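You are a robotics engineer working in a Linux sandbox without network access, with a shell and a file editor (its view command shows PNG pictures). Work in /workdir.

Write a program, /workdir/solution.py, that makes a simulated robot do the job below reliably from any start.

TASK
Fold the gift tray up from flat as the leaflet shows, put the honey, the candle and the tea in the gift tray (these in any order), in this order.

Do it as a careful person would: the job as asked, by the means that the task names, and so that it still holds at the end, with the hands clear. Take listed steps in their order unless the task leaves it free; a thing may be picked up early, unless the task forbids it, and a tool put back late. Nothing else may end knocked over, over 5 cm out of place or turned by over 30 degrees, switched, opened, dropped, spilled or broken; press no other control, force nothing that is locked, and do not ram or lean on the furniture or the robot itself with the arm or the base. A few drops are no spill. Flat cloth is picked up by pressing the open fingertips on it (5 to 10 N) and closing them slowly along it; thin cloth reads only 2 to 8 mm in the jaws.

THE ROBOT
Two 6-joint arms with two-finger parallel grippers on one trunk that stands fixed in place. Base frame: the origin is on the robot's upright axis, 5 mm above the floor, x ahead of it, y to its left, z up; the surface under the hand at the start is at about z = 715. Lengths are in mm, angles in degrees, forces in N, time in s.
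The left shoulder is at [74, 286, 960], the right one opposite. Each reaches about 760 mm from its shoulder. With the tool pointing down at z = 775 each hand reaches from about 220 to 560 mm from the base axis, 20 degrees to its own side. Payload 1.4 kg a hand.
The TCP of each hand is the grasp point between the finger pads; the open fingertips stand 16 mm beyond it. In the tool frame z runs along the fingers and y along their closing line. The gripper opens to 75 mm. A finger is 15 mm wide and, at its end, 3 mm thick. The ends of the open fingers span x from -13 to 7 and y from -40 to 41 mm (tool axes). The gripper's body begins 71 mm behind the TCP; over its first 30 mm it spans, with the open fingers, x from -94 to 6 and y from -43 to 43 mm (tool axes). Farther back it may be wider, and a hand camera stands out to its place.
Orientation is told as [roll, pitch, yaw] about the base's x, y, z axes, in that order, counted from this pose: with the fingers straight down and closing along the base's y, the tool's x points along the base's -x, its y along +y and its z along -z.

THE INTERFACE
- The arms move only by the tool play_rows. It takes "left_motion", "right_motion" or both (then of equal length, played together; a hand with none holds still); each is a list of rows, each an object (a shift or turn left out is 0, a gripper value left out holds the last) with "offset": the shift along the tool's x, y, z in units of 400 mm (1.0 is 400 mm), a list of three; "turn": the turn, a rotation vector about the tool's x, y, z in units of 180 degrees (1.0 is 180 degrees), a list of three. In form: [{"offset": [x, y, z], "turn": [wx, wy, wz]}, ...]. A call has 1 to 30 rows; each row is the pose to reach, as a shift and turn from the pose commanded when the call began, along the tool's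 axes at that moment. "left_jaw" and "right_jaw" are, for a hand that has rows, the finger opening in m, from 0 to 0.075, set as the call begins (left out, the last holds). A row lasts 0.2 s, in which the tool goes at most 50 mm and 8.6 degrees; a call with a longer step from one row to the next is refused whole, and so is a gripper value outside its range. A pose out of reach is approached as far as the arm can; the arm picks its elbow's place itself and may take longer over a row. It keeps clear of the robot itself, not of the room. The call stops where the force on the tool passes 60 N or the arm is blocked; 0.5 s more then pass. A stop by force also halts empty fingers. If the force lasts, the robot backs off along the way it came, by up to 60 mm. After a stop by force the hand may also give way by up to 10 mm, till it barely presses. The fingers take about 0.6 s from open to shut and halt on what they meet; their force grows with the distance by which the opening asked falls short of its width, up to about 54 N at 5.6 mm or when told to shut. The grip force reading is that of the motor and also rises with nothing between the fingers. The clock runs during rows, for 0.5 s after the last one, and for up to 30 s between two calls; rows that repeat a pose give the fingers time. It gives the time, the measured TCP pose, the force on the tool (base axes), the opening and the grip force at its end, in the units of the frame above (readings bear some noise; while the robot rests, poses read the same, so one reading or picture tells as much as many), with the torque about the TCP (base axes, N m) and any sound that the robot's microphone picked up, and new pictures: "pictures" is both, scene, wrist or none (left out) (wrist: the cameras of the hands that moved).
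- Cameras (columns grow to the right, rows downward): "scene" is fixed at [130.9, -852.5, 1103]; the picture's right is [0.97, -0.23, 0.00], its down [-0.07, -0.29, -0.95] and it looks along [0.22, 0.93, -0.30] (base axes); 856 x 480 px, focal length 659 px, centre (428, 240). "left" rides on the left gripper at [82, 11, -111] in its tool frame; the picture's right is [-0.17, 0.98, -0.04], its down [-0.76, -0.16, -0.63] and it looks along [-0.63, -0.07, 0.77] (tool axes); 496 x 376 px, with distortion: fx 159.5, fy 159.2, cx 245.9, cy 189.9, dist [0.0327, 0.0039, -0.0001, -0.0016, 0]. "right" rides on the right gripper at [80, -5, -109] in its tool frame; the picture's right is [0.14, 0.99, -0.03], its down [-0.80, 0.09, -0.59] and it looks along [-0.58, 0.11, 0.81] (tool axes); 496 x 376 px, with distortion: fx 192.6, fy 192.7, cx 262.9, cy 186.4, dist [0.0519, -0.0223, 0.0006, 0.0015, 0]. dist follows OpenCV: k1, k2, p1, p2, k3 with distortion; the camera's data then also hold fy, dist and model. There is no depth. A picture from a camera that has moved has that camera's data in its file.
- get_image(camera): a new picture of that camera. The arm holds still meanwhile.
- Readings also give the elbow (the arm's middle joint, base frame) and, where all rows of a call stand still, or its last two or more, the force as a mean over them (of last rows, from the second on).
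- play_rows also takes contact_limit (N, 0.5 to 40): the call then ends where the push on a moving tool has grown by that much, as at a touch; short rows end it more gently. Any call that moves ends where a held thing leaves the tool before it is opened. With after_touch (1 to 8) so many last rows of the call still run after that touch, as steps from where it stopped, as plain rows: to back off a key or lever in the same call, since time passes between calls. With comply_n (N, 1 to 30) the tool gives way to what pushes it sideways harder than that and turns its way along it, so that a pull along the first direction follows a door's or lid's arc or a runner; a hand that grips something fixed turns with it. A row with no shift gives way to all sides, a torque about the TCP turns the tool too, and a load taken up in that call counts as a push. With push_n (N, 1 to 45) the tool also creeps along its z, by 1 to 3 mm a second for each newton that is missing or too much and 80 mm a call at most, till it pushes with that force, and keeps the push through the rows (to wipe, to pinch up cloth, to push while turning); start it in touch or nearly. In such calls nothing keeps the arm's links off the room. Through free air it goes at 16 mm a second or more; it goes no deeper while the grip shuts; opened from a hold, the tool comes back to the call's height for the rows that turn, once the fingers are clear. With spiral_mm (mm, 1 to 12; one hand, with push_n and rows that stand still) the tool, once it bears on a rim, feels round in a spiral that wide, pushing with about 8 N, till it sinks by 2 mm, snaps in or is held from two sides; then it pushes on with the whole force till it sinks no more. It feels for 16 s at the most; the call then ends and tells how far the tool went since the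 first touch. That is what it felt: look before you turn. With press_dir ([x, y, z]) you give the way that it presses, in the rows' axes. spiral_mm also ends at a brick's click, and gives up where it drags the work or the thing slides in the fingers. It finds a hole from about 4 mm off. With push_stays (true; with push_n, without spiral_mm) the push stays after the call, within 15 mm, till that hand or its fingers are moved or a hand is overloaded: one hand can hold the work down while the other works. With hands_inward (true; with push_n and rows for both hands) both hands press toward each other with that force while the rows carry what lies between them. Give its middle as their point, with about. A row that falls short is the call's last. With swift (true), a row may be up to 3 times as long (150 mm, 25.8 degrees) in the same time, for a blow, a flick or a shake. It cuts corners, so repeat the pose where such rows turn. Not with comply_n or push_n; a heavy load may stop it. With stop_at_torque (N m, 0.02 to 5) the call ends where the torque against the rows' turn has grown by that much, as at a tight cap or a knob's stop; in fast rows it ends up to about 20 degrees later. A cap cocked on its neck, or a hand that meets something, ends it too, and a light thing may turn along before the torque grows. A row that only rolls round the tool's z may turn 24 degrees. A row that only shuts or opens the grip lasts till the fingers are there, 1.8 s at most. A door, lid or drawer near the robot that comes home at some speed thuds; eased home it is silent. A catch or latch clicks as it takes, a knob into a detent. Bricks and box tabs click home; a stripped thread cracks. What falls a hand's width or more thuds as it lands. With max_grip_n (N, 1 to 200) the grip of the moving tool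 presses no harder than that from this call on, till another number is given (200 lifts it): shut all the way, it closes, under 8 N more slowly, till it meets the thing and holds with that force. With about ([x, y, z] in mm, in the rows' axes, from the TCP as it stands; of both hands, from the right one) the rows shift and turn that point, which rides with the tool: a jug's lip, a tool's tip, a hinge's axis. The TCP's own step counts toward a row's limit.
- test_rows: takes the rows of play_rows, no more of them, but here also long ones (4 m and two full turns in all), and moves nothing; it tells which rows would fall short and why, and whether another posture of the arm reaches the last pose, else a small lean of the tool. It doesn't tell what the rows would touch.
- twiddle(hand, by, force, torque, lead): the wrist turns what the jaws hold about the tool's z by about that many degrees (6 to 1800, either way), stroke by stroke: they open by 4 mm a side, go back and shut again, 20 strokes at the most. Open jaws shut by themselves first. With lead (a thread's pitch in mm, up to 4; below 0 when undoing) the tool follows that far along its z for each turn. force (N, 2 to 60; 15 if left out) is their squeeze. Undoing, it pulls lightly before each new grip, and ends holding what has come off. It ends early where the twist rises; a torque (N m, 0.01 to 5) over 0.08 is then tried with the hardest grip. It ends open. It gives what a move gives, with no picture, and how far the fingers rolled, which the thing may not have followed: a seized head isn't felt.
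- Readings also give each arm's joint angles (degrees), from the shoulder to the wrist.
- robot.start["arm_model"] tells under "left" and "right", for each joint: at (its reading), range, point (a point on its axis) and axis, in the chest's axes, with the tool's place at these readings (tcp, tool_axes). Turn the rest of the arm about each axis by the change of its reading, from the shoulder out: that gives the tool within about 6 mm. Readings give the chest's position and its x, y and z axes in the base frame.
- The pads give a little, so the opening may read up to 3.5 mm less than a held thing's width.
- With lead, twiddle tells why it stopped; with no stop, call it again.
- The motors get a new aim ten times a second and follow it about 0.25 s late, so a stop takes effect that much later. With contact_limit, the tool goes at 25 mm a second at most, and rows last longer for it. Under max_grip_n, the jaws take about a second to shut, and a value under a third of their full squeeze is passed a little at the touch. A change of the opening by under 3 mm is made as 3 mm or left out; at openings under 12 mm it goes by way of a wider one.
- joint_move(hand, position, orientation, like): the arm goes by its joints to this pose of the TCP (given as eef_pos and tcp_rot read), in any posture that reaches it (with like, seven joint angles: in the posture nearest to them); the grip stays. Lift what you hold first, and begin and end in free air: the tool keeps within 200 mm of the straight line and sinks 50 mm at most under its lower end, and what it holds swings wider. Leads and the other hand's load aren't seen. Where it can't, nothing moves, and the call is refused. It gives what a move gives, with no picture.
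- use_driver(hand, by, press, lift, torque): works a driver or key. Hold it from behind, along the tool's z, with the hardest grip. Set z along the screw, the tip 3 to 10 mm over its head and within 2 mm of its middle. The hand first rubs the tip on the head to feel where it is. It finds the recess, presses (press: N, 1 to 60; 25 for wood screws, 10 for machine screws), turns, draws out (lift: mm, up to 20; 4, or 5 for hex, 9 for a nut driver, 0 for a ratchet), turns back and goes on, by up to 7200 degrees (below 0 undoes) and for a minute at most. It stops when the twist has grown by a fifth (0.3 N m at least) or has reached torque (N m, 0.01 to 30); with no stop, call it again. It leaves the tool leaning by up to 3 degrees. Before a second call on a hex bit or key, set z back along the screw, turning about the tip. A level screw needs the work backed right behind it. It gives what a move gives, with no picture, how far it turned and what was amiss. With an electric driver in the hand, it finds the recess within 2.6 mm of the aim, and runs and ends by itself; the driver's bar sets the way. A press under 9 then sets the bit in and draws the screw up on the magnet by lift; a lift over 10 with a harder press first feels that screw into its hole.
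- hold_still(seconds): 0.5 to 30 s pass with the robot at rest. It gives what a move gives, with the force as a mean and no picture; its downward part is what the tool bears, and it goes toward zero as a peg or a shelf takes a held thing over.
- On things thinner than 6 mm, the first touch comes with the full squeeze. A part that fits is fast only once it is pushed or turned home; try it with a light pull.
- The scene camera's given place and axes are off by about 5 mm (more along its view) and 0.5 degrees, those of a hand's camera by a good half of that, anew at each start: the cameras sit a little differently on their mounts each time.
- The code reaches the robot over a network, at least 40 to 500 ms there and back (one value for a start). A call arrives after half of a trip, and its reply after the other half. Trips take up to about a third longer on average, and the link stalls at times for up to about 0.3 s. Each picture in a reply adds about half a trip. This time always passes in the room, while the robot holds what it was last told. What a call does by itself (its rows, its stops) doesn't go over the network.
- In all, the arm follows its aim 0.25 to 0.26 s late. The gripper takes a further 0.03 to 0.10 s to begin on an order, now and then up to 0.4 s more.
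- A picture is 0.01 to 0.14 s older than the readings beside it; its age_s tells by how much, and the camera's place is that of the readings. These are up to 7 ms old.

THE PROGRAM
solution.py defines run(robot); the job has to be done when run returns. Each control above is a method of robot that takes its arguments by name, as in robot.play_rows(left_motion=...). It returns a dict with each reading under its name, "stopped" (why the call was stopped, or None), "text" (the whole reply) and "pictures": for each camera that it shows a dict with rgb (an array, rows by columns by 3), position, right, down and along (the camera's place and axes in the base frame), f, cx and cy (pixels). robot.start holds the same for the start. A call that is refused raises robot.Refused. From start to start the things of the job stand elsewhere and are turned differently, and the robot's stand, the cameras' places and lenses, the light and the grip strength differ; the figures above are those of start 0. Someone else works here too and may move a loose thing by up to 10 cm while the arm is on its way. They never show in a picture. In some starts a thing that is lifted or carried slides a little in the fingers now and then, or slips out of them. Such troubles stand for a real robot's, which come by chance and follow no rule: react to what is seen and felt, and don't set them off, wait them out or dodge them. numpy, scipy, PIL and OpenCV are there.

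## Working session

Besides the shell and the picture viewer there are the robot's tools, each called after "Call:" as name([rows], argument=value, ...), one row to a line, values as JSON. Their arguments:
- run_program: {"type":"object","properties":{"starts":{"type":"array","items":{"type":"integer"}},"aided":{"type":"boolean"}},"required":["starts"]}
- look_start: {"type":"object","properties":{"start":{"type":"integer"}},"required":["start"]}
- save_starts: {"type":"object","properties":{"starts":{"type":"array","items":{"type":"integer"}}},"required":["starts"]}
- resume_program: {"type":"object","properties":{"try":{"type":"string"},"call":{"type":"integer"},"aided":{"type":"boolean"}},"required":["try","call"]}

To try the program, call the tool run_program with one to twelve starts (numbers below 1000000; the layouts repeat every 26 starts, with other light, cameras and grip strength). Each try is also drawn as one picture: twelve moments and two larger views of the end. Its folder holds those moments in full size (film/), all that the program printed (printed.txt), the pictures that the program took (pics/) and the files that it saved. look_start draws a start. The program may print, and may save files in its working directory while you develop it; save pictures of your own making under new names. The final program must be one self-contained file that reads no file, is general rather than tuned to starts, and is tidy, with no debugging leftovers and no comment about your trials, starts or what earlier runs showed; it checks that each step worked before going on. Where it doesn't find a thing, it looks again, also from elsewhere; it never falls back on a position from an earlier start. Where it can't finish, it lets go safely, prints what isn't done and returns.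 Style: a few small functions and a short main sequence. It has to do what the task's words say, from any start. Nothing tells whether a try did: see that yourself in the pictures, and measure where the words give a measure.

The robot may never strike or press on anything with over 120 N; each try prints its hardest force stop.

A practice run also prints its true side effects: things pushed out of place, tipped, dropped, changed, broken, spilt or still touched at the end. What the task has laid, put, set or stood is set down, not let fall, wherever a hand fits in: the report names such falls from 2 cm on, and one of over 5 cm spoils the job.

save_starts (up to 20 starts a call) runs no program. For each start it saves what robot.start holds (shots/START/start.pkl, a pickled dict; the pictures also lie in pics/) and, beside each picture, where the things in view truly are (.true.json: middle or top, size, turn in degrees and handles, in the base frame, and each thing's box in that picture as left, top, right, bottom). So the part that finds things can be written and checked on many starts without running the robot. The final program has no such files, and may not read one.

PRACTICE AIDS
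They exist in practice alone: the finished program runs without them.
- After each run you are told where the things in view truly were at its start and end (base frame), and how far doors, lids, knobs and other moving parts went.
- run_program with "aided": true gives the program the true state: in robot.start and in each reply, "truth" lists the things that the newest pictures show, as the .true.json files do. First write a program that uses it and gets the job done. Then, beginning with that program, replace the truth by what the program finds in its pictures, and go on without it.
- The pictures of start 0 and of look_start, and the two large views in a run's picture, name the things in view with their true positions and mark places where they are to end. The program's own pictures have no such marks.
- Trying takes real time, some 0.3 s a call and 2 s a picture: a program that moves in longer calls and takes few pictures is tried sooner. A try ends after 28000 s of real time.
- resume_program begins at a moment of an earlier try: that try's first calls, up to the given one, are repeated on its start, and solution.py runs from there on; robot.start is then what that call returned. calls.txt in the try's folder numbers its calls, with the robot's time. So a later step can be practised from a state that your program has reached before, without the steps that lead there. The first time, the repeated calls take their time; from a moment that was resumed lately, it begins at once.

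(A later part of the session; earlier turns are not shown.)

```bash
cd /workdir && cat src/3_model.py src/4_vision.py
```

```text
# ---------------------------------------------------------------- the things

def crease(angle, reach, z=0):
    """A hinge's frame: y along the crease, the panel lying towards -x."""
    return pose(turn=(0, 0, angle)) @ pose((-reach, 0, z))


class Panel:
    """A piece of the blank: the panel it hangs on, its hinge, its outline and which of its edges are cut."""

    def __init__(self, parent, hinge, outline, cuts):
        self.parent, self.hinge = parent, hinge
        self.corners = np.array([(x, y, z) for x, y in outline for z in (-1.5, 1.5)])
        self.cuts = []
        for i in cuts:
            face = self.corners[2 * i:2 * i + 4]
            normal = np.cross(face[2] - face[0], UP)
            self.cuts.append((face, normal * np.sign(normal @ (face[0] - self.corners.mean(0)))))


def blank():
    """The panels round the base; the tray's x points to the back wall and its y to the left end."""
    def strip(length, near, far):
        return [(0, near), (-length, far), (-length, -far), (0, -near)]

    ear = np.array([(0, 51.8), (-38, 48.8), (-63.4, 35.5), (-63.4, 5), (0, 2)])
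    panels = {wall: Panel(None, crease(angle, 66.5, 1.5), strip(53.5, 100, 100), [1]) for wall, angle in zip(WALLS, (0, 180))}
    for end, s in ENDS.items():
        panels[end + " front ear"] = Panel("front wall", crease(-90 * s, 100), ear * (1, -s), [0, 1, 2])
        panels[end + " back ear"] = Panel("back wall", crease(90 * s, 100), ear * (1, s), [0, 1, 2])
        panels[end + " outer"] = Panel(None, crease(-90 * s, 103.3, 1.5), strip(53, 67.5, 67.5), [0, 2])
        panels[end + " top"] = Panel(end + " outer", crease(0, 53), strip(6.9, 64, 64), [])
        panels[end + " inner"] = Panel(end + " top", crease(0, 6.9), strip(52.2, 64, 61.5), [0, 1, 2])
    return panels


WALLS = ("front wall", "back wall")
ENDS = {"left": 1, "right": -1}
PANELS = blank()
BASE = np.array(list(product((-66.5, 66.5), (-103.3, 103.3), (3,))))
SLOT = np.array(list(product((21, 49), (95, 99.5), (3,))))
HALF_HEART = np.array([(x, y, 3) for x, y in [(13.5, 0), (18.1, 5.4), (20.3, 10), (20.4, 16), (16.5, 23.7),
                                              (11.6, 26.9), (5.9, 27.9), (-2, 25.3), (-10.4, 18.4), (-28.3, 0)]])


def family(name):
    """A panel and all that hang on it."""
    return [name] + [m for n, panel in PANELS.items() if panel.parent == name for m in family(n)]


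class Solid:
    """A box about the origin of T; radius rounds it out sideways, so that a thin one is a cylinder."""

    def __init__(self, T, half, radius=0):
        self.T, self.half, self.radius = T, np.array(half, float), radius

    def moved(self, T):
        return Solid(T, self.half, self.radius)

    def gap(self, balls):
        def outside(d):
            return norm(np.maximum(d, 0), axis=1) + np.minimum(d.max(1), 0)

        d = np.abs((balls[:, :3] - self.T[:3, 3]) @ self.T[:3, :3]) - self.half
        return (outside(np.c_[outside(d[:, :2]) - self.radius, d[:, 2]]) - balls[:, 3]).min()

    def corners(self):
        angles = np.arange(9, 360, 18)
        ring = np.c_[cos(angles), sin(angles), 0 * angles]
        ring = ring * self.radius + np.sign(ring) * self.half
        return apply(self.T, np.vstack([ring + UP * self.half, ring - UP * self.half]))


def box_round(T, points):
    return Solid(T @ pose((points.min(0) + points.max(0)) / 2), np.ptp(points, axis=0) / 2)


TRUNK = Solid(pose((-14, 0, 812)), (186, 425, 33))


class Tray:
    """The pose of the base and the angle of each crease. facing tells which way round the printed heart lies."""

    def __init__(self, T, angles=None, facing=1):
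        self.T, self.angles, self.facing = T, angles or dict.fromkeys(PANELS, 0.0), facing

    def moved(self, T):
        return Tray(T, dict(self.angles), self.facing)

    def bent(self, angles):
        return Tray(self.T, {**self.angles, **angles}, self.facing)

    def standing(self):
        return [wall for wall in WALLS if self.angles[wall] > 62]

    def hinge(self, name):
        return self.frame(PANELS[name].parent) @ PANELS[name].hinge

    def frame(self, name):
        return self.T if name is None else self.hinge(name) @ pose(turn=(0, self.angles[name], 0))

    def rim(self, names=PANELS):
        """Points along the edges of the named panels."""
        return np.vstack([apply(self.frame(n), np.vstack(np.linspace(PANELS[n].corners[:-2:2], PANELS[n].corners[2::2], 9)))
                          for n in names])

    def solids(self, skip=(), above=8):
        frames = [(self.frame(name), panel.corners) for name, panel in PANELS.items() if name not in skip]
        return [box_round(T, P) for T, P in frames if apply(T, P)[:, 2].max() > self.T[2, 3] + above]

    def shapes(self, eye):
        """(convex patch, how red it is) as seen from eye, from the lowest to the highest."""
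        shapes = [(BASE, 1)] + [(HALF_HEART * (self.facing, s, 1), 0) for s in (1, -1)]
        shapes += [(SLOT * (a, b, 1), 0.3) for a, b in product((1, -1), repeat=2)]
        shapes = [(apply(self.T, P), value) for P, value in shapes]
        frames = [(self.frame(name), panel) for name, panel in PANELS.items()]
        for T, panel in sorted(frames, key=lambda f: apply(f[0], f[1].corners)[:, 2].max()):
            shapes.append((apply(T, panel.corners), 1))
            seen_from = (eye - T[:3, 3]) @ T[:3, :3]
            shapes += [(apply(T, face), 0) for face, normal in panel.cuts if normal @ (seen_from - face[0]) > 0]
        return shapes


# ---------------------------------------------------------------- seeing

CELL = 5
GRID = np.dstack(np.mgrid[50:900:CELL, -700:700:CELL])


def camera_pose(picture):
    T = pose(picture["position"])
    T[:3, :3] = Rotation.from_matrix(np.transpose([picture[k] for k in ("right", "down", "along")])).as_matrix()
    return T


def blur(image, sigma):
    return cv2.GaussianBlur(np.float32(image), (0, 0), sigma)


def ramp(value, low, high):
    return np.clip((value - low) / (high - low), 0, 1)


class View:
    """An undistorted picture from the pose T. covers hide parts of it; the patches tops are mostly table and card."""

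    def __init__(self, picture, T, covers, tops):
        self.T = T
        self.K = np.array([[picture["f"], 0, picture["cx"] - 0.5],
                           [0, picture.get("fy", picture["f"]), picture["cy"] - 0.5], [0, 0, 1]])
        rgb = np.float32(picture["rgb"])
        rgb = cv2.undistort(np.dstack([rgb, np.ones_like(rgb[..., 0])]), self.K, np.float64(picture.get("dist", [0] * 5)))
        self.rgb, self.size = rgb[..., :3], np.array(rgb.shape[1::-1])
        self.hidden = np.maximum(rgb[..., 3] < 0.99, self.draw([(P, 1) for P in covers]))
        self.sort_colours(tops)

    def sort_colours(self, tops):
        """Balance the colours so that the table is grey, then rate each pixel from 0 to 1 for each colour."""
        def redness(rgb):
            r, g, b = cv2.split(rgb)
            return (r - g - 0.7 * np.maximum(g - b, 0)) / (r + 80)

        top = self.draw([(P, 1) for P in tops]) > self.hidden
        top |= top.sum() < 2000
        red = redness(self.rgb)
        table = top & (red < max(0.6 * np.percentile(red[top], 90), np.percentile(red[top], 10), 0.17))
        self.balanced = self.rgb * np.float32(65 / (1 + np.median(self.rgb[table], axis=0)))
        r, g, b = cv2.split(self.balanced)
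        red = redness(self.balanced)
        self.red = ramp(red / np.median(np.r_[red[top & (red > 0.1)], [0.25] * 200]), 0.2, 0.8)
        self.yellow = ramp((np.minimum(r, (r + g) / 2) - b) / (g + 80), 0.12, 0.26) * (1 - self.red)
        self.green = ramp((g - np.maximum(r, b)) / (g + 80), 0.03, 0.08) * (1 - self.yellow)
        self.bright = ramp(g, 90, 125) * (1 - self.red)

    def pixels(self, P):
        return (P / np.maximum(P[..., 2:], 1)) @ self.K[:2].T

    def draw(self, shapes, scale=1):
        """Paint (convex body, value) pairs as the camera would see them, at 1 / scale of its size."""
        size, M = self.size // scale, inv(self.T)
        canvas = np.zeros(3 * size[::-1], np.uint8)
        for points, value in shapes:
            P = apply(M, points)
            if P[:, 2].min() < 5:
                a, b = P[P[:, 2] >= 5][:, None], P[P[:, 2] < 5]
                P = np.vstack([a[:, 0], *(a + (b - a) * (a[..., 2:] - 5) / (a[..., 2:] - b[:, 2:]))])
            if len(P):
                corners = np.int32((self.pixels(P) + 0.5) * 24 / scale - 3.5)
                cv2.fillConvexPoly(canvas, cv2.convexHull(corners), int(255 * value), shift=3)
        return cv2.resize(canvas, size.tolist(), interpolation=cv2.INTER_AREA) / np.float32(255)

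    def shows(self, points):
        """How far each point is in sight, from 0 to 1."""
        uv = np.float32(np.clip(self.pixels(apply(inv(self.T), points)), -9, 9999))
        return cv2.remap(np.float32(1 - self.hidden), uv[None], None, cv2.INTER_LINEAR)[0]

    def overhead(self, image, z):
        """The image laid out on the level z of the grid, and where that is in sight."""
        P = apply(inv(self.T), np.dstack([GRID, np.full(GRID.shape[:2], z)]))
        seen = np.float32(np.dstack([image * (1 - self.hidden), 1 - self.hidden]))
        return cv2.remap(seen, np.float32(np.clip(self.pixels(P), -9, 9999)), None, cv2.INTER_LINEAR)


class Evidence:
    """What a view says about where a thing shows: not where it is hidden, nor where look-alikes are."""

    def __init__(self, view, seen, hidden=(), alike=()):
        self.view = view
        low = seen * (1 - view.hidden) * (1 - view.draw([(P, 1) for P in alike]))
        high = np.maximum(seen, np.maximum(view.hidden, view.draw([(P, 1) for P in hidden])))
        self.bounds = {s: [blur(cv2.resize(np.float32(b), (view.size // s).tolist(), interpolation=cv2.INTER_AREA), 1)
                           for b in (low, high)] for s in (1, 2, 4, 8)}

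    def miss(self, shapes, scale):
        drawn = blur(self.view.draw(shapes, scale), 1)
        return (drawn - np.clip(drawn, *self.bounds[scale])).ravel()


def refine(miss, spread, scales):
    """The changes (mm or degrees, expected within spread) that make miss(changes, scale) least, coarse to fine."""
    x, prior = np.zeros(len(spread)), 6 / np.square(spread)
    for scale in scales:
        for _ in range(6):
            J = np.array([miss(x + d, scale) - miss(x - d, scale) for d in np.eye(len(x)) * scale / 2]) / scale
            step = np.linalg.solve(J @ J.T + np.diag(prior), J @ miss(x, scale) + prior * x)
            x -= step
            if np.abs(step).max() < 0.25 * scale:
                break
    return x


def tray_miss(evidence, tray, scale):
    return evidence.miss(tray.shapes(evidence.view.T[:3, 3]), scale)


def best_tray(evidence, trays, scale):
    return min(trays, key=lambda tray: norm(tray_miss(evidence, tray, scale)))


def fit_tray(evidence, tray, spread, creases, scales):
    """Fit the tray's pose and the creases, each given with its spread."""
    def changed(x):
        return tray.moved(tray.T @ twist(x)).bent({n: tray.angles[n] + d for n, d in zip(creases, x[6:])})

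    return changed(refine(lambda x, s: tray_miss(evidence, changed(x), s), [*spread, *creases.values()], scales))


def seek_creases(evidence, tray, name):
    """The likeliest angles of a panel that has been worked on and of those that hang on it."""
    if "outer" in name:
        grid = product(range(0, 101, 10), range(0, 91, 15), (0, 30, 60, 90, 110))
        return best_tray(evidence, (tray.bent(dict(zip(family(name), angles))) for angles in grid), 2)
    for member in 2 * family(name):
        tray = best_tray(evidence, (tray.bent({member: a}) for a in range(-40 * ("ear" in member), 125, 4)), 2)
    return tray


def seek_tray(evidence, tray, reach, swivel):
    """The tray's likeliest place within this shift and turn."""
    shifts, turns = np.arange(-reach, reach + 1, 30), np.arange(-swivel, swivel + 1, 15)
    return best_tray(evidence, (tray.moved(tray.T @ pose((x, y, 0), (0, 0, a)))
                                for x, y, a in product(shifts, shifts, turns)), 8)


def misfit(evidence, shapes):
    """The share of a thing's image and its near surround that disagrees with the picture."""
    drawn = evidence.view.draw(shapes, 2)
    in_sight = 1 - cv2.resize(np.float32(evidence.view.hidden), drawn.shape[::-1])
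    return np.square(evidence.miss(shapes, 2))[blur(drawn, 3).ravel() > 0.02].sum() / (1 + (drawn * in_sight).sum())


def level(T):
    return pose(T[:3, 3], (0, 0, bearing(T[:3, 0])))


def mean_map(views, colour, heights):
    """How much of the colour the views show, on average, over each cell of the grid."""
    total = sum(view.overhead(colour(view), z) for view in views for z in heights) / len(heights)
    return total[..., 0] / (total[..., 1] + 0.5)


def find_leaflet(views, tray):
    """The leaflet as a slab that leans back from its foot, the bright edge behind the tray."""
    card = [(Solid(tray.T, (120, 215, 0), 35).corners(), 1)]
    paper = mean_map(views, lambda view: view.bright + view.red * (1 - view.draw(card)), [tray.T[2, 3]])
    found = []
    for angle in range(-60, 61, 2):
        F = pose(tray.T[:3, 3], (0, 0, angle))
        P = apply(F, np.stack(np.mgrid[90:330:CELL, -550:550:CELL, 0:1], -1)[:, :, 0])
        turned = cv2.remap(np.float32(paper), np.float32(P[..., 1::-1] - GRID[0, 0, ::-1]) / CELL, None, cv2.INTER_LINEAR)
        strip, side = cv2.blur(turned, (420 // CELL, 3)), cv2.blur(turned, (5, 9))
        ends = np.roll(side, 39, 1) + np.roll(side, -39, 1) - np.roll(side, 46, 1) - np.roll(side, -46, 1)
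        score = (np.roll(strip, -2, 0) - np.roll(strip, 2, 0) + 0.2 * np.roll(ends, -5, 0))[4:-6, 50:-50]
        found.append((score.max(), angle, *P[4:-6, 50:-50].reshape(-1, 3)[score.argmax()]))
    _, angle, *foot = max(found)
    return Solid(pose(foot, (0, 0, angle)) @ pose(turn=(0, 36.7, 0)) @ pose((10, 0, 150)), (10, 215, 150))


def item_evidence(view, others, tray):
    """Items stand out from the table and the card; where other things show, the picture tells nothing."""
    bodies = [thing.corners() for thing in others]
    walls = [panel.corners() for panel in tray.solids()]
    heart = apply(tray.T, Solid(np.eye(4), (30, 30, 3)).corners())
    return Evidence(view, np.max([view.yellow, view.green, view.bright], 0), bodies + walls, bodies + walls + [heart])


def fit_item(evidences, item, loose):
    """Fit a standing item's place and turn, and its size if loose; gives the item and its misfit."""
    def changed(x):
        T = item.T @ pose((x[0], x[1], x[5] / 2), (0, 0, 3 * x[2]))
        if item.radius:
            return Solid(T, item.half + UP * x[5] / 2, item.radius + x[3] / 2)
        return Solid(T, item.half + x[3:] / 2)

    def miss(x, scale):
        return np.concatenate([e.miss([(changed(x).corners(), 1)], scale) for e in evidences])

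    item = changed(refine(miss, np.r_[30, 30, 10, np.array([3, 3, 5]) * (1 if loose else 0.2)], (4, 2, 1)))
    return item, np.median([misfit(e, [(item.corners(), 1)]) for e in evidences])


def find_item(views, model, others, tray):
    """A standing item like model that is none of the others, or None. Round items are yellow, the box is green."""
    def colour(view):
        return (view.yellow if model.radius else view.green) * (1 - view.draw([(t.corners(), 1) for t in others]))

    z = tray.T[2, 3]
    votes = mean_map(views, colour, z + np.array([20, 40, 55]))
    score = blur(votes, 2) - 2 * blur(votes, 14)
    for _ in range(4):
        cell = np.unravel_index(score.argmax(), score.shape)
        guesses = [Solid(pose((*GRID[cell], z + model.half[2]), (0, 0, a)), model.half, model.radius)
                   for a in range(0, 180, 20)]
        evidences = [item_evidence(view, others, tray) for view in views if view.shows(guesses[0].corners()).mean() > 0.6]
        if score[cell] > 0.08 and evidences:
            guess = min(guesses, key=lambda g: sum(norm(e.miss([(g.corners(), 1)], 2)) ** 2 for e in evidences))
            item, error = fit_item(evidences, guess, True)
            if error < 0.3 and np.abs(item.half - model.half).max() < 10 and abs(item.radius - model.radius) < 6:
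                return item
        score[norm(GRID - GRID[cell], axis=2) < 50] = 0
    return None
```

```bash
cd /workdir && cat src/5_bench.py src/5_look.py
```

```text
# ---------------------------------------------------------------- the workplace

CUBE = np.array(list(product((1, -1), repeat=3)))


def rest_pose(arm):
    return hand((290, 345 * arm.side, 930), 0)


def towards_foot(arm, T, lean):
    """A lean of the wrist towards the arm's own foot, which lengthens the reach."""
    way = (arm.foot - T)[:2, 3]
    return lean * way / norm(way)


class Bench:
    """The robot and what it knows of the things on the table."""

    def __init__(self, robot):
        self.robot = robot
        self.arms = [Arm(robot, name) for name in ENDS]
        self.tray, self.things = Tray(pose((380, 0, 720))), {}
        self.brink = None  # an upright plane behind which there surely is table

    def other(self, arm):
        return self.arms[arm is self.arms[0]]

    def clearance(self, arm, keys, tray, skip, rival):
        """How safely the arm passes these keys: 0 is barely, 1 is with ease. skip names what it may touch."""
        score = min(arm.margin(key.T) for key in keys) / 8
        if score < 0:
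            return score - 5
        B = np.vstack([arm.balls(key.T, key.width, key.load) for key in keys])
        scores = [1, score, (TRUNK.gap(B) - 10) / 20, ((B[:, 2] - B[:, 3])[B[:, 3] > 4].min() - tray.T[2, 3]) / 8,
                  ((norm(B[:, None, :3] - rival[:, :3], axis=2) - B[:, 3:] - rival[:, 3]).min() - 10) / 20]
        scores += [(thing.gap(B) - 2) / 15 for name, thing in self.things.items() if name not in skip]
        self.why = scores + [min([9] + [(panel.gap(B) + 3) / 8 for panel in tray.solids(skip)])]
        return min(self.why)

    def choose(self, options, tray, skip=(), rival=None):
        """The best of (cost, arm, stroke) as (clearance, arm, stroke); a stroke gives the keys for a tray.

        The other arm is taken to be at rest unless rival gives its balls.
        """
        best, choice = -np.inf, None
        resting = {self.other(arm): arm.balls(rest_pose(arm), 0) for arm in self.arms}
        for cost, arm, stroke in sorted(options, key=lambda option: option[0]):
            if 1 - cost <= best:
                break
            clearance = self.clearance(arm, stroke(tray), tray, skip, resting[arm] if rival is None else rival)
            if clearance - cost - (clearance < 0) > best:
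                best, choice = clearance - cost - (clearance < 0), (clearance, arm, stroke)
        return choice

    def travel(self, arm, key, skip=()):
        """Go to the key by the joints, by a higher way if the straight one is tight."""
        def track(*stops):
            path = []
            for a, b in zip(stops, stops[1:]):
                n = 1 + int(np.abs((b - a) / (3.5, 3.5, 4, 4, 4, 6)).max())
                path += list(np.linspace(a, b, n + 1)[1:])
            return path[:-1] + [end + share * (([start] + path)[-2] - end) for share in (0.4, 0.1, 0, 0)]

        def higher(q, angle):
            return np.clip(q + (0, -angle, 0, angle, 0, 0), arm.limits[:, 0] + 5, arm.limits[:, 1] - 5)

        def ease(path):
            return self.clearance(arm, [Key(arm.tip(q), key.width, load=key.load) for q in path], self.tray, skip, rival)

        start, end, other = arm.goal, arm.joints(key.T), self.other(arm)
        rival, home = other.balls(other.target(), other.width), arm.joints(rest_pose(arm))
        routes = [track(start, end)] + [track(start, higher(start, a), *via, higher(end, a), end)
                                        for via in ([], [home]) for a in (8, 16, 26)]
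        enough = min(0.8, ease([start, end]) - 0.1)
        route = next((r for r in routes if ease(r) >= enough), None) or max(routes, key=ease)
        arm.trim = np.zeros(6)
        arm.play([(q, np.zeros(6)) for q in route], key.jaw, key.grip)

    def release(self, arm):
        """Take the hand off the tray if it is holding it down."""
        if arm.push.any():
            arm.follow([Key(arm.target()), Key(raised(arm.target(), 90), speed=100)])

    def park(self, arm):
        self.release(arm)
        if steps(arm.target(), rest_pose(arm), 20, 10) > 1:
            self.travel(arm, Key(rest_pose(arm)))

    def recover(self):
        """After a stop: let go, rise clear and take up a known pose again."""
        for arm in self.arms:
            if arm.adrift:
                arm.let_go(self.tray.T[2, 3] + 110)

    def view(self, camera, picture=None, near=None, load=None):
        """What a camera sees now (or saw in picture), with the hands and their load masked."""
        picture = picture or self.robot.get_image(camera=camera)["pictures"][camera]
        T, covers = camera_pose(picture), []
        for arm in self.arms:
            B = arm.balls(arm.here(), arm.width, load if arm.name == camera else None)
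            P = B[:, None, :3] + (1.1 * B[:, None, 3:] + 1.5) * (CUBE @ arm.here()[:3, :3].T)
            parts = np.split(P, (13, 26, 38, 41, 43, 45, 51))
            if arm.name == camera:
                T = arm.eye(arm.q, arm.error)
                del parts[4]
            covers += [np.vstack(part) for part in parts if len(part)]
        return View(picture, T, covers, self.tops(near))

    def tops(self, near=None):
        """Where the table is to be expected: round the tray, or round the item near."""
        if near:
            return [Solid(pose((*near.T[:2, 3], self.tray.T[2, 3])), (0, 0, 0), 130).corners()]
        return [Solid(self.tray.T, (140, 290, 0)).corners()]

    def tray_evidence(self, view):
        bodies = [thing.corners() for thing in self.things.values()]
        return Evidence(view, view.red, bodies, bodies)

    def hover(self, arm, point, height, heading=0, lean=(0, 0)):
        """Bring the arm's camera over a point, as nearly as it can at this height, heading and lean."""
        def stroke(turn, tilt, extra, _):
            T = hand(point, heading + turn, lean + towards_foot(arm, pose(point), tilt))
            return [Key(raised(pose((*towards_foot(arm, T, 2.5 * tilt), 0)) @ T, height + extra))]

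        other = self.other(arm)
        options = [(abs(turn) / 150 + tilt / 80 + extra / 250, arm, partial(stroke, turn, tilt, extra))
                   for turn, tilt, extra in product((0, 25, -25, 50, -50), (0, 10, 20, 30, 45), (0, 40, 90))]
        self.release(arm)
        clearance, _, best = self.choose(options, self.tray, (), other.balls(other.target(), other.width))
        if clearance < 0:
            raise Setback("there is no room for the %s hand to look" % arm.name)
        self.travel(arm, best(self.tray)[0])


# ---------------------------------------------------------------- looking

# Where the left hand looks at the blank from, to learn its errors: x, y, height, heading and lean; the right one mirrors it.
STATIONS = [(0, 150, 190, 0, 0, 0), (-20, 230, 150, 50, 0, 10), (40, 110, 115, 0, -15, 25), (-30, 140, 115, -45, 0, -15),
            (-20, 110, 115, -90, 25, 0), (30, 50, 115, -90, -30, 10), (20, 60, 110, -10, 0, 0)]
ERROR_SPREAD = np.r_[[3] * 6, 3, 3, 3, 1, 1, 1, 2.5, 2.5, 6, 0.4, 0.4, 0.4]
ROUGH = (40, 40, 25, 5, 5, 15)
JAR, CARTON = Solid(np.eye(4), (0, 0, 33), 23), Solid(np.eye(4), (27.5, 20, 37.5))


def sight_blank(bench, view, reach, swivel):
    """The flat blank as this view alone places it, or None."""
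    evidence = bench.tray_evidence(view)
    tray = fit_tray(evidence, seek_tray(evidence, bench.tray, reach, swivel), ROUGH, {}, (8, 4, 2))
    tray = best_tray(evidence, [Tray(tray.T, facing=facing) for facing in (1, -1)], 2)
    tray = fit_tray(evidence, tray, ROUGH, {}, (1,))
    fits = misfit(evidence, tray.shapes(view.T[:3, 3])) < 0.06 and view.shows(tray.rim()).mean() > 0.2
    return tray if fits else None


def calibrate(bench, sights):
    """Solve for both arms' errors and the blank's pose from (arm, joints, view, blank as seen)."""
    def errors(x, arm):
        return x[:18] if arm is bench.arms[0] else x[18:36]

    def placed(x):
        return pose(x[36:39], (0, 0, x[39]))

    def miss(x):
        misses = [view.pixels(apply(inv(arm.eye(q, errors(x, arm))) @ placed(x), P)) - uv for arm, q, view, P, uv in marks]
        return np.r_[x[:36] * 2 / np.tile(ERROR_SPREAD, 2), np.vstack(misses).ravel()]

    marks, rim = [], Tray(np.eye(4)).rim()[::9]
    for arm, q, view, seen in sights:
        P = rim[view.shows(apply(view.T @ seen, rim)) > 0.5]
        marks.append((arm, q, view, P, view.pixels(apply(seen, P))))
    guess = np.r_[bench.arms[0].error, bench.arms[1].error, bench.tray.T[:3, 3], bearing(bench.tray.T[:3, 0])]
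    result = least_squares(miss, guess, max_nfev=12)
    for arm in bench.arms:
        arm.error = errors(result.x, arm)
    bench.tray = bench.tray.moved(placed(result.x))
    for _, _, view, seen in sights:
        view.T = bench.tray.T @ inv(seen)
    return np.sqrt(np.mean(result.fun ** 2))


def find_blank(bench):
    """Find the blank and the leaflet roughly, from the first pictures or else from higher up."""
    for camera, spot in [("left", None), ("scene", None), ("right", None), ("left", 100), ("right", -100)]:
        if spot:
            arm = bench.arms[camera == "right"]
            bench.park(bench.other(arm))
            bench.hover(arm, (340, spot, 720), 220)
        view = bench.view(camera)
        tray = sight_blank(bench, view, 210, 60)
        if tray:
            bench.tray = tray.moved(level(tray.T))
            view.T = bench.tray.T @ inv(tray.T) @ view.T
            view.sort_colours(bench.tops())
            bench.things["leaflet"] = find_leaflet([view, bench.view("scene")], bench.tray)
            return
    raise Setback("the flat tray is not in sight")


def survey(bench):
    """Look at the blank from all stations: this gives the arms' errors and where everything stands."""
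    bench.things.clear()
    find_blank(bench)
    sights, facings = [], []
    for arm in bench.arms:
        bench.park(bench.other(arm))
        for x, y, height, heading, *lean in STATIONS:
            bench.hover(arm, bench.tray.T[:3, 3] + (x, y * arm.side, 0), height, heading * arm.side, np.multiply(lean, (1, arm.side)))
            view = bench.view(arm.name)
            tray = sight_blank(bench, view, 30, 0)
            if tray:
                sights.append((arm, arm.q, view, inv(view.T) @ tray.T))
                facings.append(tray.facing)
                calibrate(bench, sights)
        if sum(sight[0] is arm for sight in sights) < 4 or calibrate(bench, sights) > 3:
            raise Setback("the views of the flat tray do not agree")
    bench.tray.facing = 1 if sum(facings) > 0 else -1
    views = [sight[2] for sight in sights] + [bench.view("scene")]
    bench.things["leaflet"] = find_leaflet(views, bench.tray)
    for name, model in (("tea", CARTON), ("candle", JAR), ("honey", JAR)):
        bench.things[name] = search(bench, model, list(bench.things.values()), views)
    stout_first = sorted((bench.things["honey"], bench.things["candle"]), key=lambda item: item.half[2] / item.radius)
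    bench.things["honey"], bench.things["candle"] = stout_first
    ahead = level(bench.things["leaflet"].T)[:3, 0]
    on_table = np.vstack([bench.tray.rim()] + [thing.corners() for thing in bench.things.values()])
    bench.brink = np.r_[ahead, -(on_table @ ahead).min()]


def search(bench, model, others, views):
    """Find an item in these views, looking from more places as long as it is missing."""
    for x, y, heading in ((330, 330, 20), (330, -330, -20), (480, -280, 0), (480, 280, 0), (400, 0, 0), (400, 0, -50)):
        item = find_item(views, model, others, bench.tray)
        if item:
            return item
        arm = bench.arms[y < 0]
        bench.park(bench.other(arm))
        bench.hover(arm, np.array([x, y, bench.tray.T[2, 3]]), 200, heading)
        views.append(bench.view(arm.name))
    raise Setback("an item is not in sight")


def track(bench, arm, worked=None, load=None):
    """Refit the tray to what the hand's camera sees now; worked names a panel that has been moved."""
    evidence = bench.tray_evidence(bench.view(arm.name, load=load))
    for reach in (0, 30, 120):
        tray = seek_tray(evidence, bench.tray, reach, reach // 4)
        for _ in range(2 if worked else 0):
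            tray = fit_tray(evidence, seek_creases(evidence, tray, worked), (15, 15, 1, 0.3, 0.3, 6), {}, (4,))
        creases = {name: 8 if worked and name in family(worked) else 3 for name, angle in tray.angles.items() if angle}
        tray = fit_tray(evidence, tray, (15, 15, 1.5, 0.5, 0.5, 6), creases, (4, 2, 1))
        if misfit(evidence, tray.shapes(evidence.view.T[:3, 3])) < 0.08:
            bench.tray = tray.moved(level(tray.T))
            return
    raise Setback("the tray does not look as expected")


def inspect(bench, arm, worked=None):
    """Look at the tray from straight above, over the panel that has been worked on."""
    tray = bench.tray
    spot = apply(inv(tray.T), tray.hinge(worked)[:3, 3]) * (0.5, 0.8, 0) if worked else (0, 30 * arm.side, 0)
    bench.hover(arm, apply(tray.T, spot), 130, bearing(tray.T[:3, 0]))
    track(bench, arm, worked)
```

```bash
cd /workdir && cat src/6_strokes.py
```

```text
# ---------------------------------------------------------------- strokes

def astride(H, x, y, z, roll, width, heading, tilt):
    """The hand closing across the crease H, its inner fingertip at (x, y, z), rolled inwards about the crease."""
    return H @ pose((x, y, z), (0, roll, 0)) @ hand((-width / 2, 0, abs(tilt) / 10), heading, (0, tilt))


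def land(T, width, force, height=90, aside=(0, 0, 0)):
    """Come down on T, from a little aside, and bear on it."""
    above = pose(aside) @ T
    return [Key(raised(above, height), width), Key(raised(above, 40), width, rest=0, speed=80),
            Key(raised(above, 9), width, rest=0, speed=80), Key(raised(T, 7), width, exact=True),
            Key(raised(T, -2), width, speed=25), Key(raised(T, -2), width, -force * UP, rest=2)]


def hold_stroke(spot, tray):
    return land(tray.T @ spot, 0, 25)


def drag_stroke(route, spot, heading, tilt, tray):
    """Bear on the base and drag the tray along the route; this shifts it but cannot turn it."""
    grip, way = hand((0, spot, 3), heading, (tilt, 0)), (route[-1] - tray.T)[:3, 3]
    slide = [Key(T @ grip, 0, 2.5 * way / norm(way) - 7 * UP, rest=0) for T in route]
    return land(tray.T @ grip, 0, 6) + slide + [Key(slide[-1].T, rest=3), Key(raised(slide[-1].T, 90), speed=100)]


def wall_stroke(name, spot, heading, tilt, roll, tray):
    """Pin the base with one finger, press the wall's edge with the other and roll the wall up with the hand.

    A wall that is more than half up is instead closed far over, so that it springs back to upright.
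    """
    H, angle, length = tray.hinge(name), tray.angles[name], 53.5
    out, up = length * cos(angle), length * sin(angle)
    inset = min(50, (69.5 if angle < 12 else 72) - out)
    shut = max(13, inset * cos(roll) + 3 - inset * sin(roll) * np.tan(np.radians(75 - roll)))

    def at(a, width, z=-0.5):
        return astride(H, inset, spot, z, a, width, heading, tilt)

    def pinned(a, width, inwards=0, **how):
        push = np.r_[H[:3, :3] @ (inwards, 0, -35), H[:3, 1] * 35 * min(55, width * cos(a)) / 2]
        return Key(at(a, width), width, push, **how)

    def span(a):
        rise = np.clip((up + inset * sin(a)) / length, 0, 0.75)
        return min(out + inset, length * np.sqrt(1 - rise ** 2) + inset * cos(a))

    keys = land(at(-2.5, 75, 1.5), 75, 35, 80, H[:3, 0] * (angle >= 12) * min(0, 62 - out - inset))
    if angle > 50:
        keys += [pinned(4, inset + 5), pinned(roll, inset + 5, 3)]
        keys += [pinned(roll, width, 5) for width in np.linspace(inset + 5, shut, 4)[1:]]
        keys += [pinned(roll, shut, 5, rest=27), pinned(roll, 40), pinned(roll - 10, 60), pinned(0, 70)]
    else:
        keys += [pinned(-2.5, 67)] if angle < 5 else []
        keys += [pinned(-2.5, span(0), jaw=shut, grip=14, rest=3)]
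        keys += [pinned(a, span(a), 3, jaw=shut, grip=14, rest=8 * (a == roll)) for a in range(0, roll + 1, 8)]
        keys += [Key(at(a, 75), 75, -15 * UP, rest=a == 0, speed=80) for a in (roll, roll / 2, 0)]
    return keys + [Key(keys[-1].T, keys[-1].width), Key(raised(keys[-1].T, 80), keys[-1].width, speed=100)]


def grip_stroke(name, goal, route, spot, heading, tilt, tray):
    """Take a standing wall by its faces, move the tray along the route with it and turn the wall to goal."""
    def at(T, angle, radius=37):
        wall = T @ PANELS[name].hinge @ pose(turn=(0, angle, 0))
        return wall @ pose((-radius, spot, 0), (0, -90, 0)) @ hand((0, 0, 0), heading, (0, tilt))

    now, shut = tray.angles[name], dict(jaw=0, grip=25)
    first, last = at(tray.T, now), at([tray.T, *route][-1], goal)
    keys = [Key(at(tray.T, now, 100), 45), Key(first, 45, exact=True), Key(first, 3, rest=3, **shut)]
    keys += [Key(at(T, now), 3, rest=0, **shut) for T in route]
    keys += [Key(last, 3, **shut) if route else Key(last, 3, -4 * UP, rest=10, **shut)]
    return keys + [Key(last, 40, rest=2), Key(raised(last, 60), 40, speed=100)]


def ear_stroke(name, heading, swivel, lean, tray):
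    """Sweep an ear far round its crease with the shut fingers, so that it springs back to square."""
    H, angle, up = tray.hinge(name), tray.angles[name], np.sign(PANELS[name].corners[0, 1])
    low = fingers(0)[fingers(0)[:, 2] > -30]

    def at(a, off=0):
        s = (a + 25) / 181
        T = tray.T @ hand((0, 0, 0), heading + up * swivel * s, lean + 12 * s * (H[:3, 2] @ tray.T[:3, :2]))
        E = H @ pose(turn=(0, a, 0))
        bulge = (low[:, :3] @ T[:3, :3].T @ E[:3, 2] + low[:, 3]).max()
        T[:3, 3] = apply(E, (-48, up * np.interp(a, (0, 65, 90, 150), (12, 26, 24, 14)), -1.5 - off - bulge))
        return T

    keys = [Key(raised(at(angle, 10), 70)), Key(at(angle, 10))]
    keys += [Key(at(a), rest=10 * (a == 156)) for a in np.linspace(angle, 156, 9)]
    return keys + [Key(at(115), rest=0), Key(at(78)), Key(raised(at(78), 65))]


def nudge_stroke(outer, spot, heading, tilt, lean, tray):
    """Press the shut fingers against the far edge of a flat end flap and lift it by friction."""
    H = tray.hinge(outer) @ crease(0, 53)

    def at(a, radius=59, z=0):
        return astride(H, -radius * cos(a), spot, radius * sin(a) + z, -lean, 5, heading, tilt)

    keys = [Key(at(0, 66, 90)), Key(at(0, 66, 45), rest=0), Key(at(0, 66, 6), exact=True),
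            Key(at(0, 66, -2), push=-3 * UP, speed=25), Key(at(0, 59, -2), push=H[:3, :3] @ (12, 0, -2), rest=2)]
    keys += [Key(at(a), push=(H @ pose(turn=(0, a, 0)))[:3, :3] @ (9, 0, 1.3)) for a in range(12, 61, 12)]
    return keys + [Key(at(60, 72)), Key(at(60, 72, 30))]


def end_stroke(outer, heading, tilt, lean, tray):
    """Scoop a lifted end flap up and over the ears, tuck it down inside and squeeze it till its tabs snap in."""
    H = tray.hinge(outer)
    edge = min(-95, apply(inv(H) @ tray.frame(family(outer)[-1]), (-52.2, 0, -1.5))[0])
    scoop = [(edge - 15, 85, -lean, 0), (edge - 15, 45, -lean, 0), (edge - 15, 4, -lean, 0), (edge + 9, 4, -lean, 0),
             (-86, 20, -lean, 0), (-66, 43, -30, 0), (-38, 62, -22, 0), (-2, 67, -18, 0), (20, 66, -15, 0)]
    tuck = [(40, 62, -12, 65), (40, 45, -12, 65), (38, 22, 0, 45), (25, 15, 0, 28), (27, 12, 16, 39)]
    squeeze = [(23, 13, 16, 34), (18, 14, 8, 25), (10, 15, 0, 12), (9, 13, 8, 15), (9, 13, 14, 20), (9, 13, 20, 24)]
    leave = [(16, 14, 10, 40), (18, 14, 0, 35), (18, 90, 0, 35)]

    def key(x, z, roll, width, **how):
        return Key(astride(H, x, 0, z, roll, width, heading, tilt), width, grip=25, exact=(x, z) == (edge - 15, 4), **how)

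    return [key(*k) for k in scoop + tuck] + [key(*k, jaw=0, rest=2) for k in squeeze] + [key(*k) for k in leave]


# ---------------------------------------------------------------- plans: lists of (clearance, arm, stroke)

TILTS = (0, 10, -10, 20, -20)
SPOTS = (0, 35, -35, 70, -70)


def plan_wall(bench, name, tray):
    angle = tray.angles[name]
    variants = product(bench.arms, SPOTS, (90, -90), TILTS[:1 if angle < 5 else 5], (34, 28) if angle > 50 else (40, 32))
    options = [(abs(spot) / 600 + abs(tilt) / 50 - roll / 30, arm, partial(wall_stroke, name, spot, heading, tilt, roll))
               for arm, spot, heading, tilt, roll in variants]
    return [bench.choose(options, tray, family(name))]


def grips(bench, name, goal, route):
    return [(abs(spot) / 600 + abs(tilt) / 70, arm, partial(grip_stroke, name, goal, route, spot, heading, tilt))
            for arm, spot, heading, tilt in product(bench.arms, SPOTS, (90, -90), TILTS)]


def plan_upright(bench, name, tray):
    return [bench.choose(grips(bench, name, 96, []), tray, family(name))]


def with_holder(bench, arm, options, tray, skip):
    """Have the other arm hold the base down at its own end, leaning out of the way."""
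    holder = bench.other(arm)
    holds = []
    for (x, back), (y, lean), heading in product(((0, 0), (0, -12), (20, -24)), ((62, 0), (62, 12), (55, 24), (40, 30)),
                                                 range(-60, 61, 30)):
        T = hand((x, y * holder.side, 3), heading, (back, lean * holder.side))
        holds.append((apply(T, (-45, 0, -180)) @ (0.3, -holder.side, 0) / 300, holder, partial(hold_stroke, T)))
    hold = bench.choose(holds, tray)
    return [hold, bench.choose(options, tray, skip, holder.balls(hold[2](tray)[-1].T, 0))]


def plan_ear(bench, name, tray):
    end, wall, _ = name.split()
    arm, sense = bench.arms[end == "right"], np.sign(PANELS[name].corners[0, 1])
    leans = [(0, 0)] + [(size, way) for size in (12, 24) for way in range(0, 360, 45)]
    options = []
    for heading, swivel, (size, way) in product(range(-135, 136, 15), (0, 45), leans):
        angles = np.array([0, 90, 156, 156])
        askew = heading + sense * (swivel * angles / 156 - angles) - (0 if wall == "front" else 180)
        leading = np.maximum(0, cos(askew) - 0.15).sum()  # the fingers' sloping side should trail
        options.append((size / 100 + swivel / 600 + leading / 4, arm,
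                        partial(ear_stroke, name, heading, swivel, size * np.array([cos(way), sin(way)]))))
    return with_holder(bench, arm, options, tray, [name])


def plan_nudge(bench, outer, tray):
    arm = bench.arms["right" in outer]
    options = [(abs(spot) / 200 + abs(tilt) / 50 + abs(lean - 20) / 100, arm, partial(nudge_stroke, outer, spot, heading, tilt, lean))
               for spot, heading, tilt, lean in product((0, 10, -10), (90, -90), TILTS, (20, 10))]
    return with_holder(bench, arm, options, tray, family(outer))


def plan_end(bench, outer, tray):
    arm = bench.arms["right" in outer]
    options = [(abs(tilt) / 50 - lean / 40, arm, partial(end_stroke, outer, heading, tilt, lean))
               for heading, tilt, lean in product((90, -90), TILTS, (42, 35, 28))]
    return with_holder(bench, arm, options, tray, [name for name in PANELS if arm.name in name])


def plan_move(bench, route, tray):
    """Move the tray by a standing wall, or else by dragging it."""
    if tray.standing():
        return max(([bench.choose(grips(bench, wall, tray.angles[wall], route), tray, PANELS)]
                    for wall in tray.standing()), key=ease)
    options = [(abs(spot) / 200 + abs(tilt) / 60, arm, partial(drag_stroke, route, spot, heading, tilt))
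               for arm, spot, heading, tilt in product(bench.arms, (0, 40, -40), range(-90, 91, 30), (0, -15, -30))]
    return [bench.choose(options, tray)]


def ease(plan):
    return min(clearance for clearance, _, _ in plan)


def awkwardness(T):
    """How far a pose of the tray is from the one that both arms reach best."""
    return norm(((T[0, 3] - 385) / 40, T[1, 3] / 150, bearing(T[:3, 0]) / 14))


def routes(bench):
    """Ways to unlike poses on which the tray touches nothing and stays on the table, the handiest first."""
    tray = bench.tray
    rim, body = (apply(inv(tray.T), tray.rim(names)) for names in (PANELS, WALLS))

    def room(T):
        balls = np.c_[apply(T, rim), np.zeros(len(rim))]
        on_table = (apply(T, body) @ bench.brink[:3]).min() + bench.brink[3]
        return np.array([thing.gap(balls) for thing in bench.things.values()] + [on_table + 18])

    needed = np.minimum(room(tray.T) - 2, 18)
    moves = sorted(product((-15, 0, 15), (-20, 0, 20), (-6, 0, 6) if tray.standing() else (0,)), key=np.count_nonzero)
    found, seen = [((0, 0, 0), [tray.T])], {(0, 0, 0)}
    for (x, y, a), route in found:
        for cell in [(x + dx, y + dy, a + da) for dx, dy, da in moves]:
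            if cell not in seen and abs(cell[0]) <= 135 and abs(cell[1]) <= 180 and abs(cell[2]) <= 54:
                seen.add(cell)
                T = pose((*cell[:2], 0)) @ tray.T @ pose(turn=(0, 0, cell[2]))
                if (room(T) >= needed).all():
                    found.append((cell, route + [T]))
    given = []
    for cell, route in sorted(found, key=lambda f: awkwardness(f[1][-1]) + norm(f[0][:2]) / 150):
        if all((np.abs(np.subtract(cell, other)) > (20, 25, 7)).any() for other in given):
            given.append(cell)
            yield route
```

```bash
cd /workdir && cat src/7_fold.py src/8_pack.py src/9_main.py
```

```text
# ---------------------------------------------------------------- folding

def make(bench, arm, stroke):
    """Go to a stroke's start, look at the tray from there and make the stroke."""
    planned = bench.tray.T
    bench.release(arm)
    bench.travel(arm, stroke(bench.tray)[0])
    track(bench, arm)
    if steps(planned, bench.tray.T, 12, 5) > 1:
        raise Setback("the tray has moved")
    arm.follow(stroke(bench.tray)[1:])


def perform(bench, plan, worked=None):
    """Carry out a plan, the other hand holding the tray or at rest, and look at the result."""
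    if ease(plan) < 0:
        raise Setback("there is no room for the hands")
    _, arm, stroke = plan[-1]
    other = bench.other(arm)
    if len(plan) == 1:
        bench.park(other)
    elif not other.push.any() or steps(other.target(), plan[0][2](bench.tray)[-1].T, 15, 8) > 1:
        bench.park(arm)
        make(bench, other, plan[0][2])
    make(bench, arm, stroke)
    inspect(bench, arm, worked)


def centre(bench):
    """Move the tray to where both arms reach it best."""
    for route in islice(routes(bench), 4):
        if awkwardness(route[-1]) < awkwardness(bench.tray.T) - 0.6:
            plan = plan_move(bench, route, bench.tray)
            if ease(plan) > 0.2:
                return perform(bench, plan)


def plan_room(bench, planner, now):
    """A move of the tray after which a plan comes out with more ease than now, or None."""
    best, choice = max(0, now + 0.15), None
    for route in islice(routes(bench), 80 if now < 0 else 10):
        score = ease(planner(bench.tray.moved(route[-1])))
        if score > best:
            move = plan_move(bench, route, bench.tray)
            if ease(move) > 0:
                best, choice = score, move
        if best > 0.55:
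            break
    return choice


def work(bench, planner, name):
    """Work on a panel, moving the tray first if the hands lack room."""
    planner = partial(planner, bench, name)
    plan = planner(bench.tray)
    move = plan_room(bench, planner, ease(plan)) if ease(plan) < 0.25 else None
    if move:
        perform(bench, move)
        plan = planner(bench.tray)
    perform(bench, plan, name)


def repeat(bench, step, done, tries, what):
    """Do step until done() tells that it has worked."""
    for _ in range(tries):
        if done():
            return
        try:
            bench.recover()
            step()
        except (Setback, bench.robot.Refused) as trouble:
            print("Trying again to %s: %s" % (what, trouble))
    if not done():
        raise GivenUp(what)


def fold(bench, planner, name, least, tries):
    repeat(bench, partial(work, bench, planner, name), lambda: bench.tray.angles[name] >= least, tries, "fold the " + name)


def end_closed(tray, outer):
    wall, top, inner = (tray.angles[name] for name in family(outer))
    return abs(wall - 90) < 8 and abs(wall + top + inner - 270) < 12


def close_end(bench, outer):
    edge = apply(bench.tray.frame(family(outer)[-1]), (-52.2, 0, -1.5))
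    work(bench, plan_end if edge[2] - bench.tray.T[2, 3] > 14 or bench.tray.angles[outer] > 20 else plan_nudge, outer)


def fold_tray(bench):
    """As the leaflet shows: the long walls up, their ears in, each end flap up, over and down into its slots."""
    for wall in sorted(WALLS, key=lambda wall: -ease(plan_wall(bench, wall, bench.tray))):
        fold(bench, plan_wall, wall, 80, 10)
        with suppress(Setback):
            centre(bench)
    for ear in (name for name in PANELS if "ear" in name):
        fold(bench, plan_ear, ear, 68, 5)
    for wall in WALLS:
        fold(bench, plan_upright, wall, 86, 4)
    for end in ENDS:
        outer = end + " outer"
        repeat(bench, partial(close_end, bench, outer), lambda: end_closed(bench.tray, outer), 7, "close the %s end" % end)


# ---------------------------------------------------------------- packing

GRIPS = {"honey": 22, "candle": 16, "tea": 9}
BERTHS = [(-24, 56), (-24, -56), (24, 0)]


def girth(item, T):
    """The item's width along the closing line of a hand at T."""
    return np.ptp(item.corners() @ T[:3, 1])


def pick_stroke(bench, name, heading, tilt, slack, _):
    """Take an item by its sides, a little above its middle, and lift it."""
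    item = bench.things[name]
    frame = pose(item.T[:3, 3]) if item.radius else item.T
    T = frame @ pose((0, 0, item.half[2] - 22), (0, 0, heading)) @ hand((0, 0, 0), 0, (tilt, 0)) @ pose((3, 0, 14))
    width = girth(item, T)
    wide, hold = min(75, width + slack), dict(jaw=0, grip=GRIPS[name])
    return [Key(raised(T @ pose((0, 0, -40)), 45), wide), Key(T @ pose((0, 0, -40)), wide, rest=0), Key(T, wide, exact=True),
            Key(T, width, rest=6, **hold), Key(raised(T, 80), width, load=item.moved(inv(T) @ item.T), **hold)]


def put_stroke(held, spot, heading, tray):
    """Stand the item of the key held in the tray, press it down lightly and let go."""
    upright = inv(held.load.T)
    T = tray.T @ pose((*spot, 3 + held.load.half[2]), (0, 0, heading - bearing(-upright[:3, 0]))) @ upright
    width, wide = held.width, min(75, held.width + 16)
    hold = dict(jaw=0, grip=held.grip, load=held.load)
    return [Key(raised(T, 75), width, **hold), Key(raised(T, 40), width, rest=0, **hold),
            Key(raised(T, 16), width, exact=True, **hold), Key(raised(T, -2), width, -2 * UP, speed=25, rest=2, **hold),
            Key(raised(T, -2), wide, rest=3), Key(raised(T, 30), wide, rest=0, speed=40), Key(raised(T, 80), wide)]


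def plan_pick(bench, name):
    headings = range(-165, 181, 15) if bench.things[name].radius else (0, 180, 90, -90)
    options = []
    for arm, heading, tilt, slack in product(bench.arms, headings, (0, -15, 15, -30, -40, -50), (34, 18)):
        cost = abs(tilt) / 100 - slack / 80 + distance(arm.foot, bench.things[name].T) / 2000
        cost += 0.3 * (heading % 180 == 90 and not bench.things[name].radius)
        options.append((cost, arm, partial(pick_stroke, bench, name, heading, tilt, slack)))
    return bench.choose(options, bench.tray, [name])


def plan_put(bench, arm, held):
    shifts = [(0, 0), (10, 0), (-10, 0), (0, 8), (0, -8), (0, 25), (0, -25), (48, 0), (-48, 0)]
    options = [(norm(shift) / 80, arm, partial(put_stroke, held, np.add(berth, shift), heading))
               for berth, shift, heading in product(BERTHS, shifts, range(-135, 136, 15))]
    return bench.choose(options, bench.tray)


def refit(bench, arm, name, view=None):
    """Refit an item to what the hand's camera sees; tells whether it stood where it was thought to."""
    item = bench.things[name]
    others = [thing for thing in bench.things.values() if thing is not item]
    fitted, error = fit_item([item_evidence(view or bench.view(arm.name, near=item), others, bench.tray)], item, False)
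    if error < 0.3:
        bench.things[name] = fitted
    return error < 0.3 and distance(item.T, fitted.T) < 12


def find_again(bench, arm, name, item):
    bench.things.pop(name, None)
    views = [bench.view("scene")]
    for heading in (30, -30):
        bench.hover(arm, np.r_[item.T[:2, 3], bench.tray.T[2, 3]], 170, heading)
        views.append(bench.view(arm.name))
    bench.things[name] = search(bench, item, list(bench.things.values()), views)


def in_tray(bench, name):
    return name in bench.things and (np.abs(apply(inv(bench.tray.T), bench.things[name].T[:3, 3])[:2]) < (50, 78)).all()


def carry(bench, name):
    """Take one item to the tray and see that it stands there."""
    clearance, arm, stroke = plan_pick(bench, name)
    if clearance < 0:
        raise Setback("there is no room to take it")
    bench.park(bench.other(arm))
    bench.release(arm)
    bench.travel(arm, stroke(bench.tray)[0])
    if not refit(bench, arm, name):
        return find_again(bench, arm, name, bench.things[name])
    *keys, held = stroke(bench.tray)[1:]
    arm.follow(keys + [held])
    item = bench.things.pop(name)
    if arm.width < 25:
        return find_again(bench, arm, name, item)
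    stroke = plan_put(bench, arm, held)[2]
    bench.travel(arm, stroke(bench.tray)[0])
    track(bench, arm, load=held.load)
    keys = stroke(bench.tray)
    arm.follow(keys)
    bench.things[name] = held.load.moved(raised(keys[3].T, 2) @ held.load.T)
    inspect(bench, arm)
    if not refit(bench, arm, name):
        find_again(bench, arm, name, bench.things[name])


def pack(bench):
    for _ in GRIPS:
        name = max((name for name in GRIPS if not in_tray(bench, name)), key=lambda name: plan_pick(bench, name)[0])
        repeat(bench, partial(carry, bench, name), partial(in_tray, bench, name), 6, "put the %s in the tray" % name)


# ---------------------------------------------------------------- the job

def withdraw(bench):
    """Take both hands clear of the work."""
    for arm in sorted(bench.arms, key=lambda arm: arm.push.any()) * 2:
        with suppress(Setback, bench.robot.Refused):
            bench.recover()
            bench.park(arm)


def run(robot):
    bench = Bench(robot)
    try:
        repeat(bench, partial(survey, bench), lambda: bench.brink is not None, 3, "find the tray and the three items")
        fold_tray(bench)
        pack(bench)
        print("Done: the tray is folded and the honey, the candle and the tea stand in it.")
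    except GivenUp as step:
        print("Not done: could not %s; the steps after it are left undone." % step)
    withdraw(bench)
```

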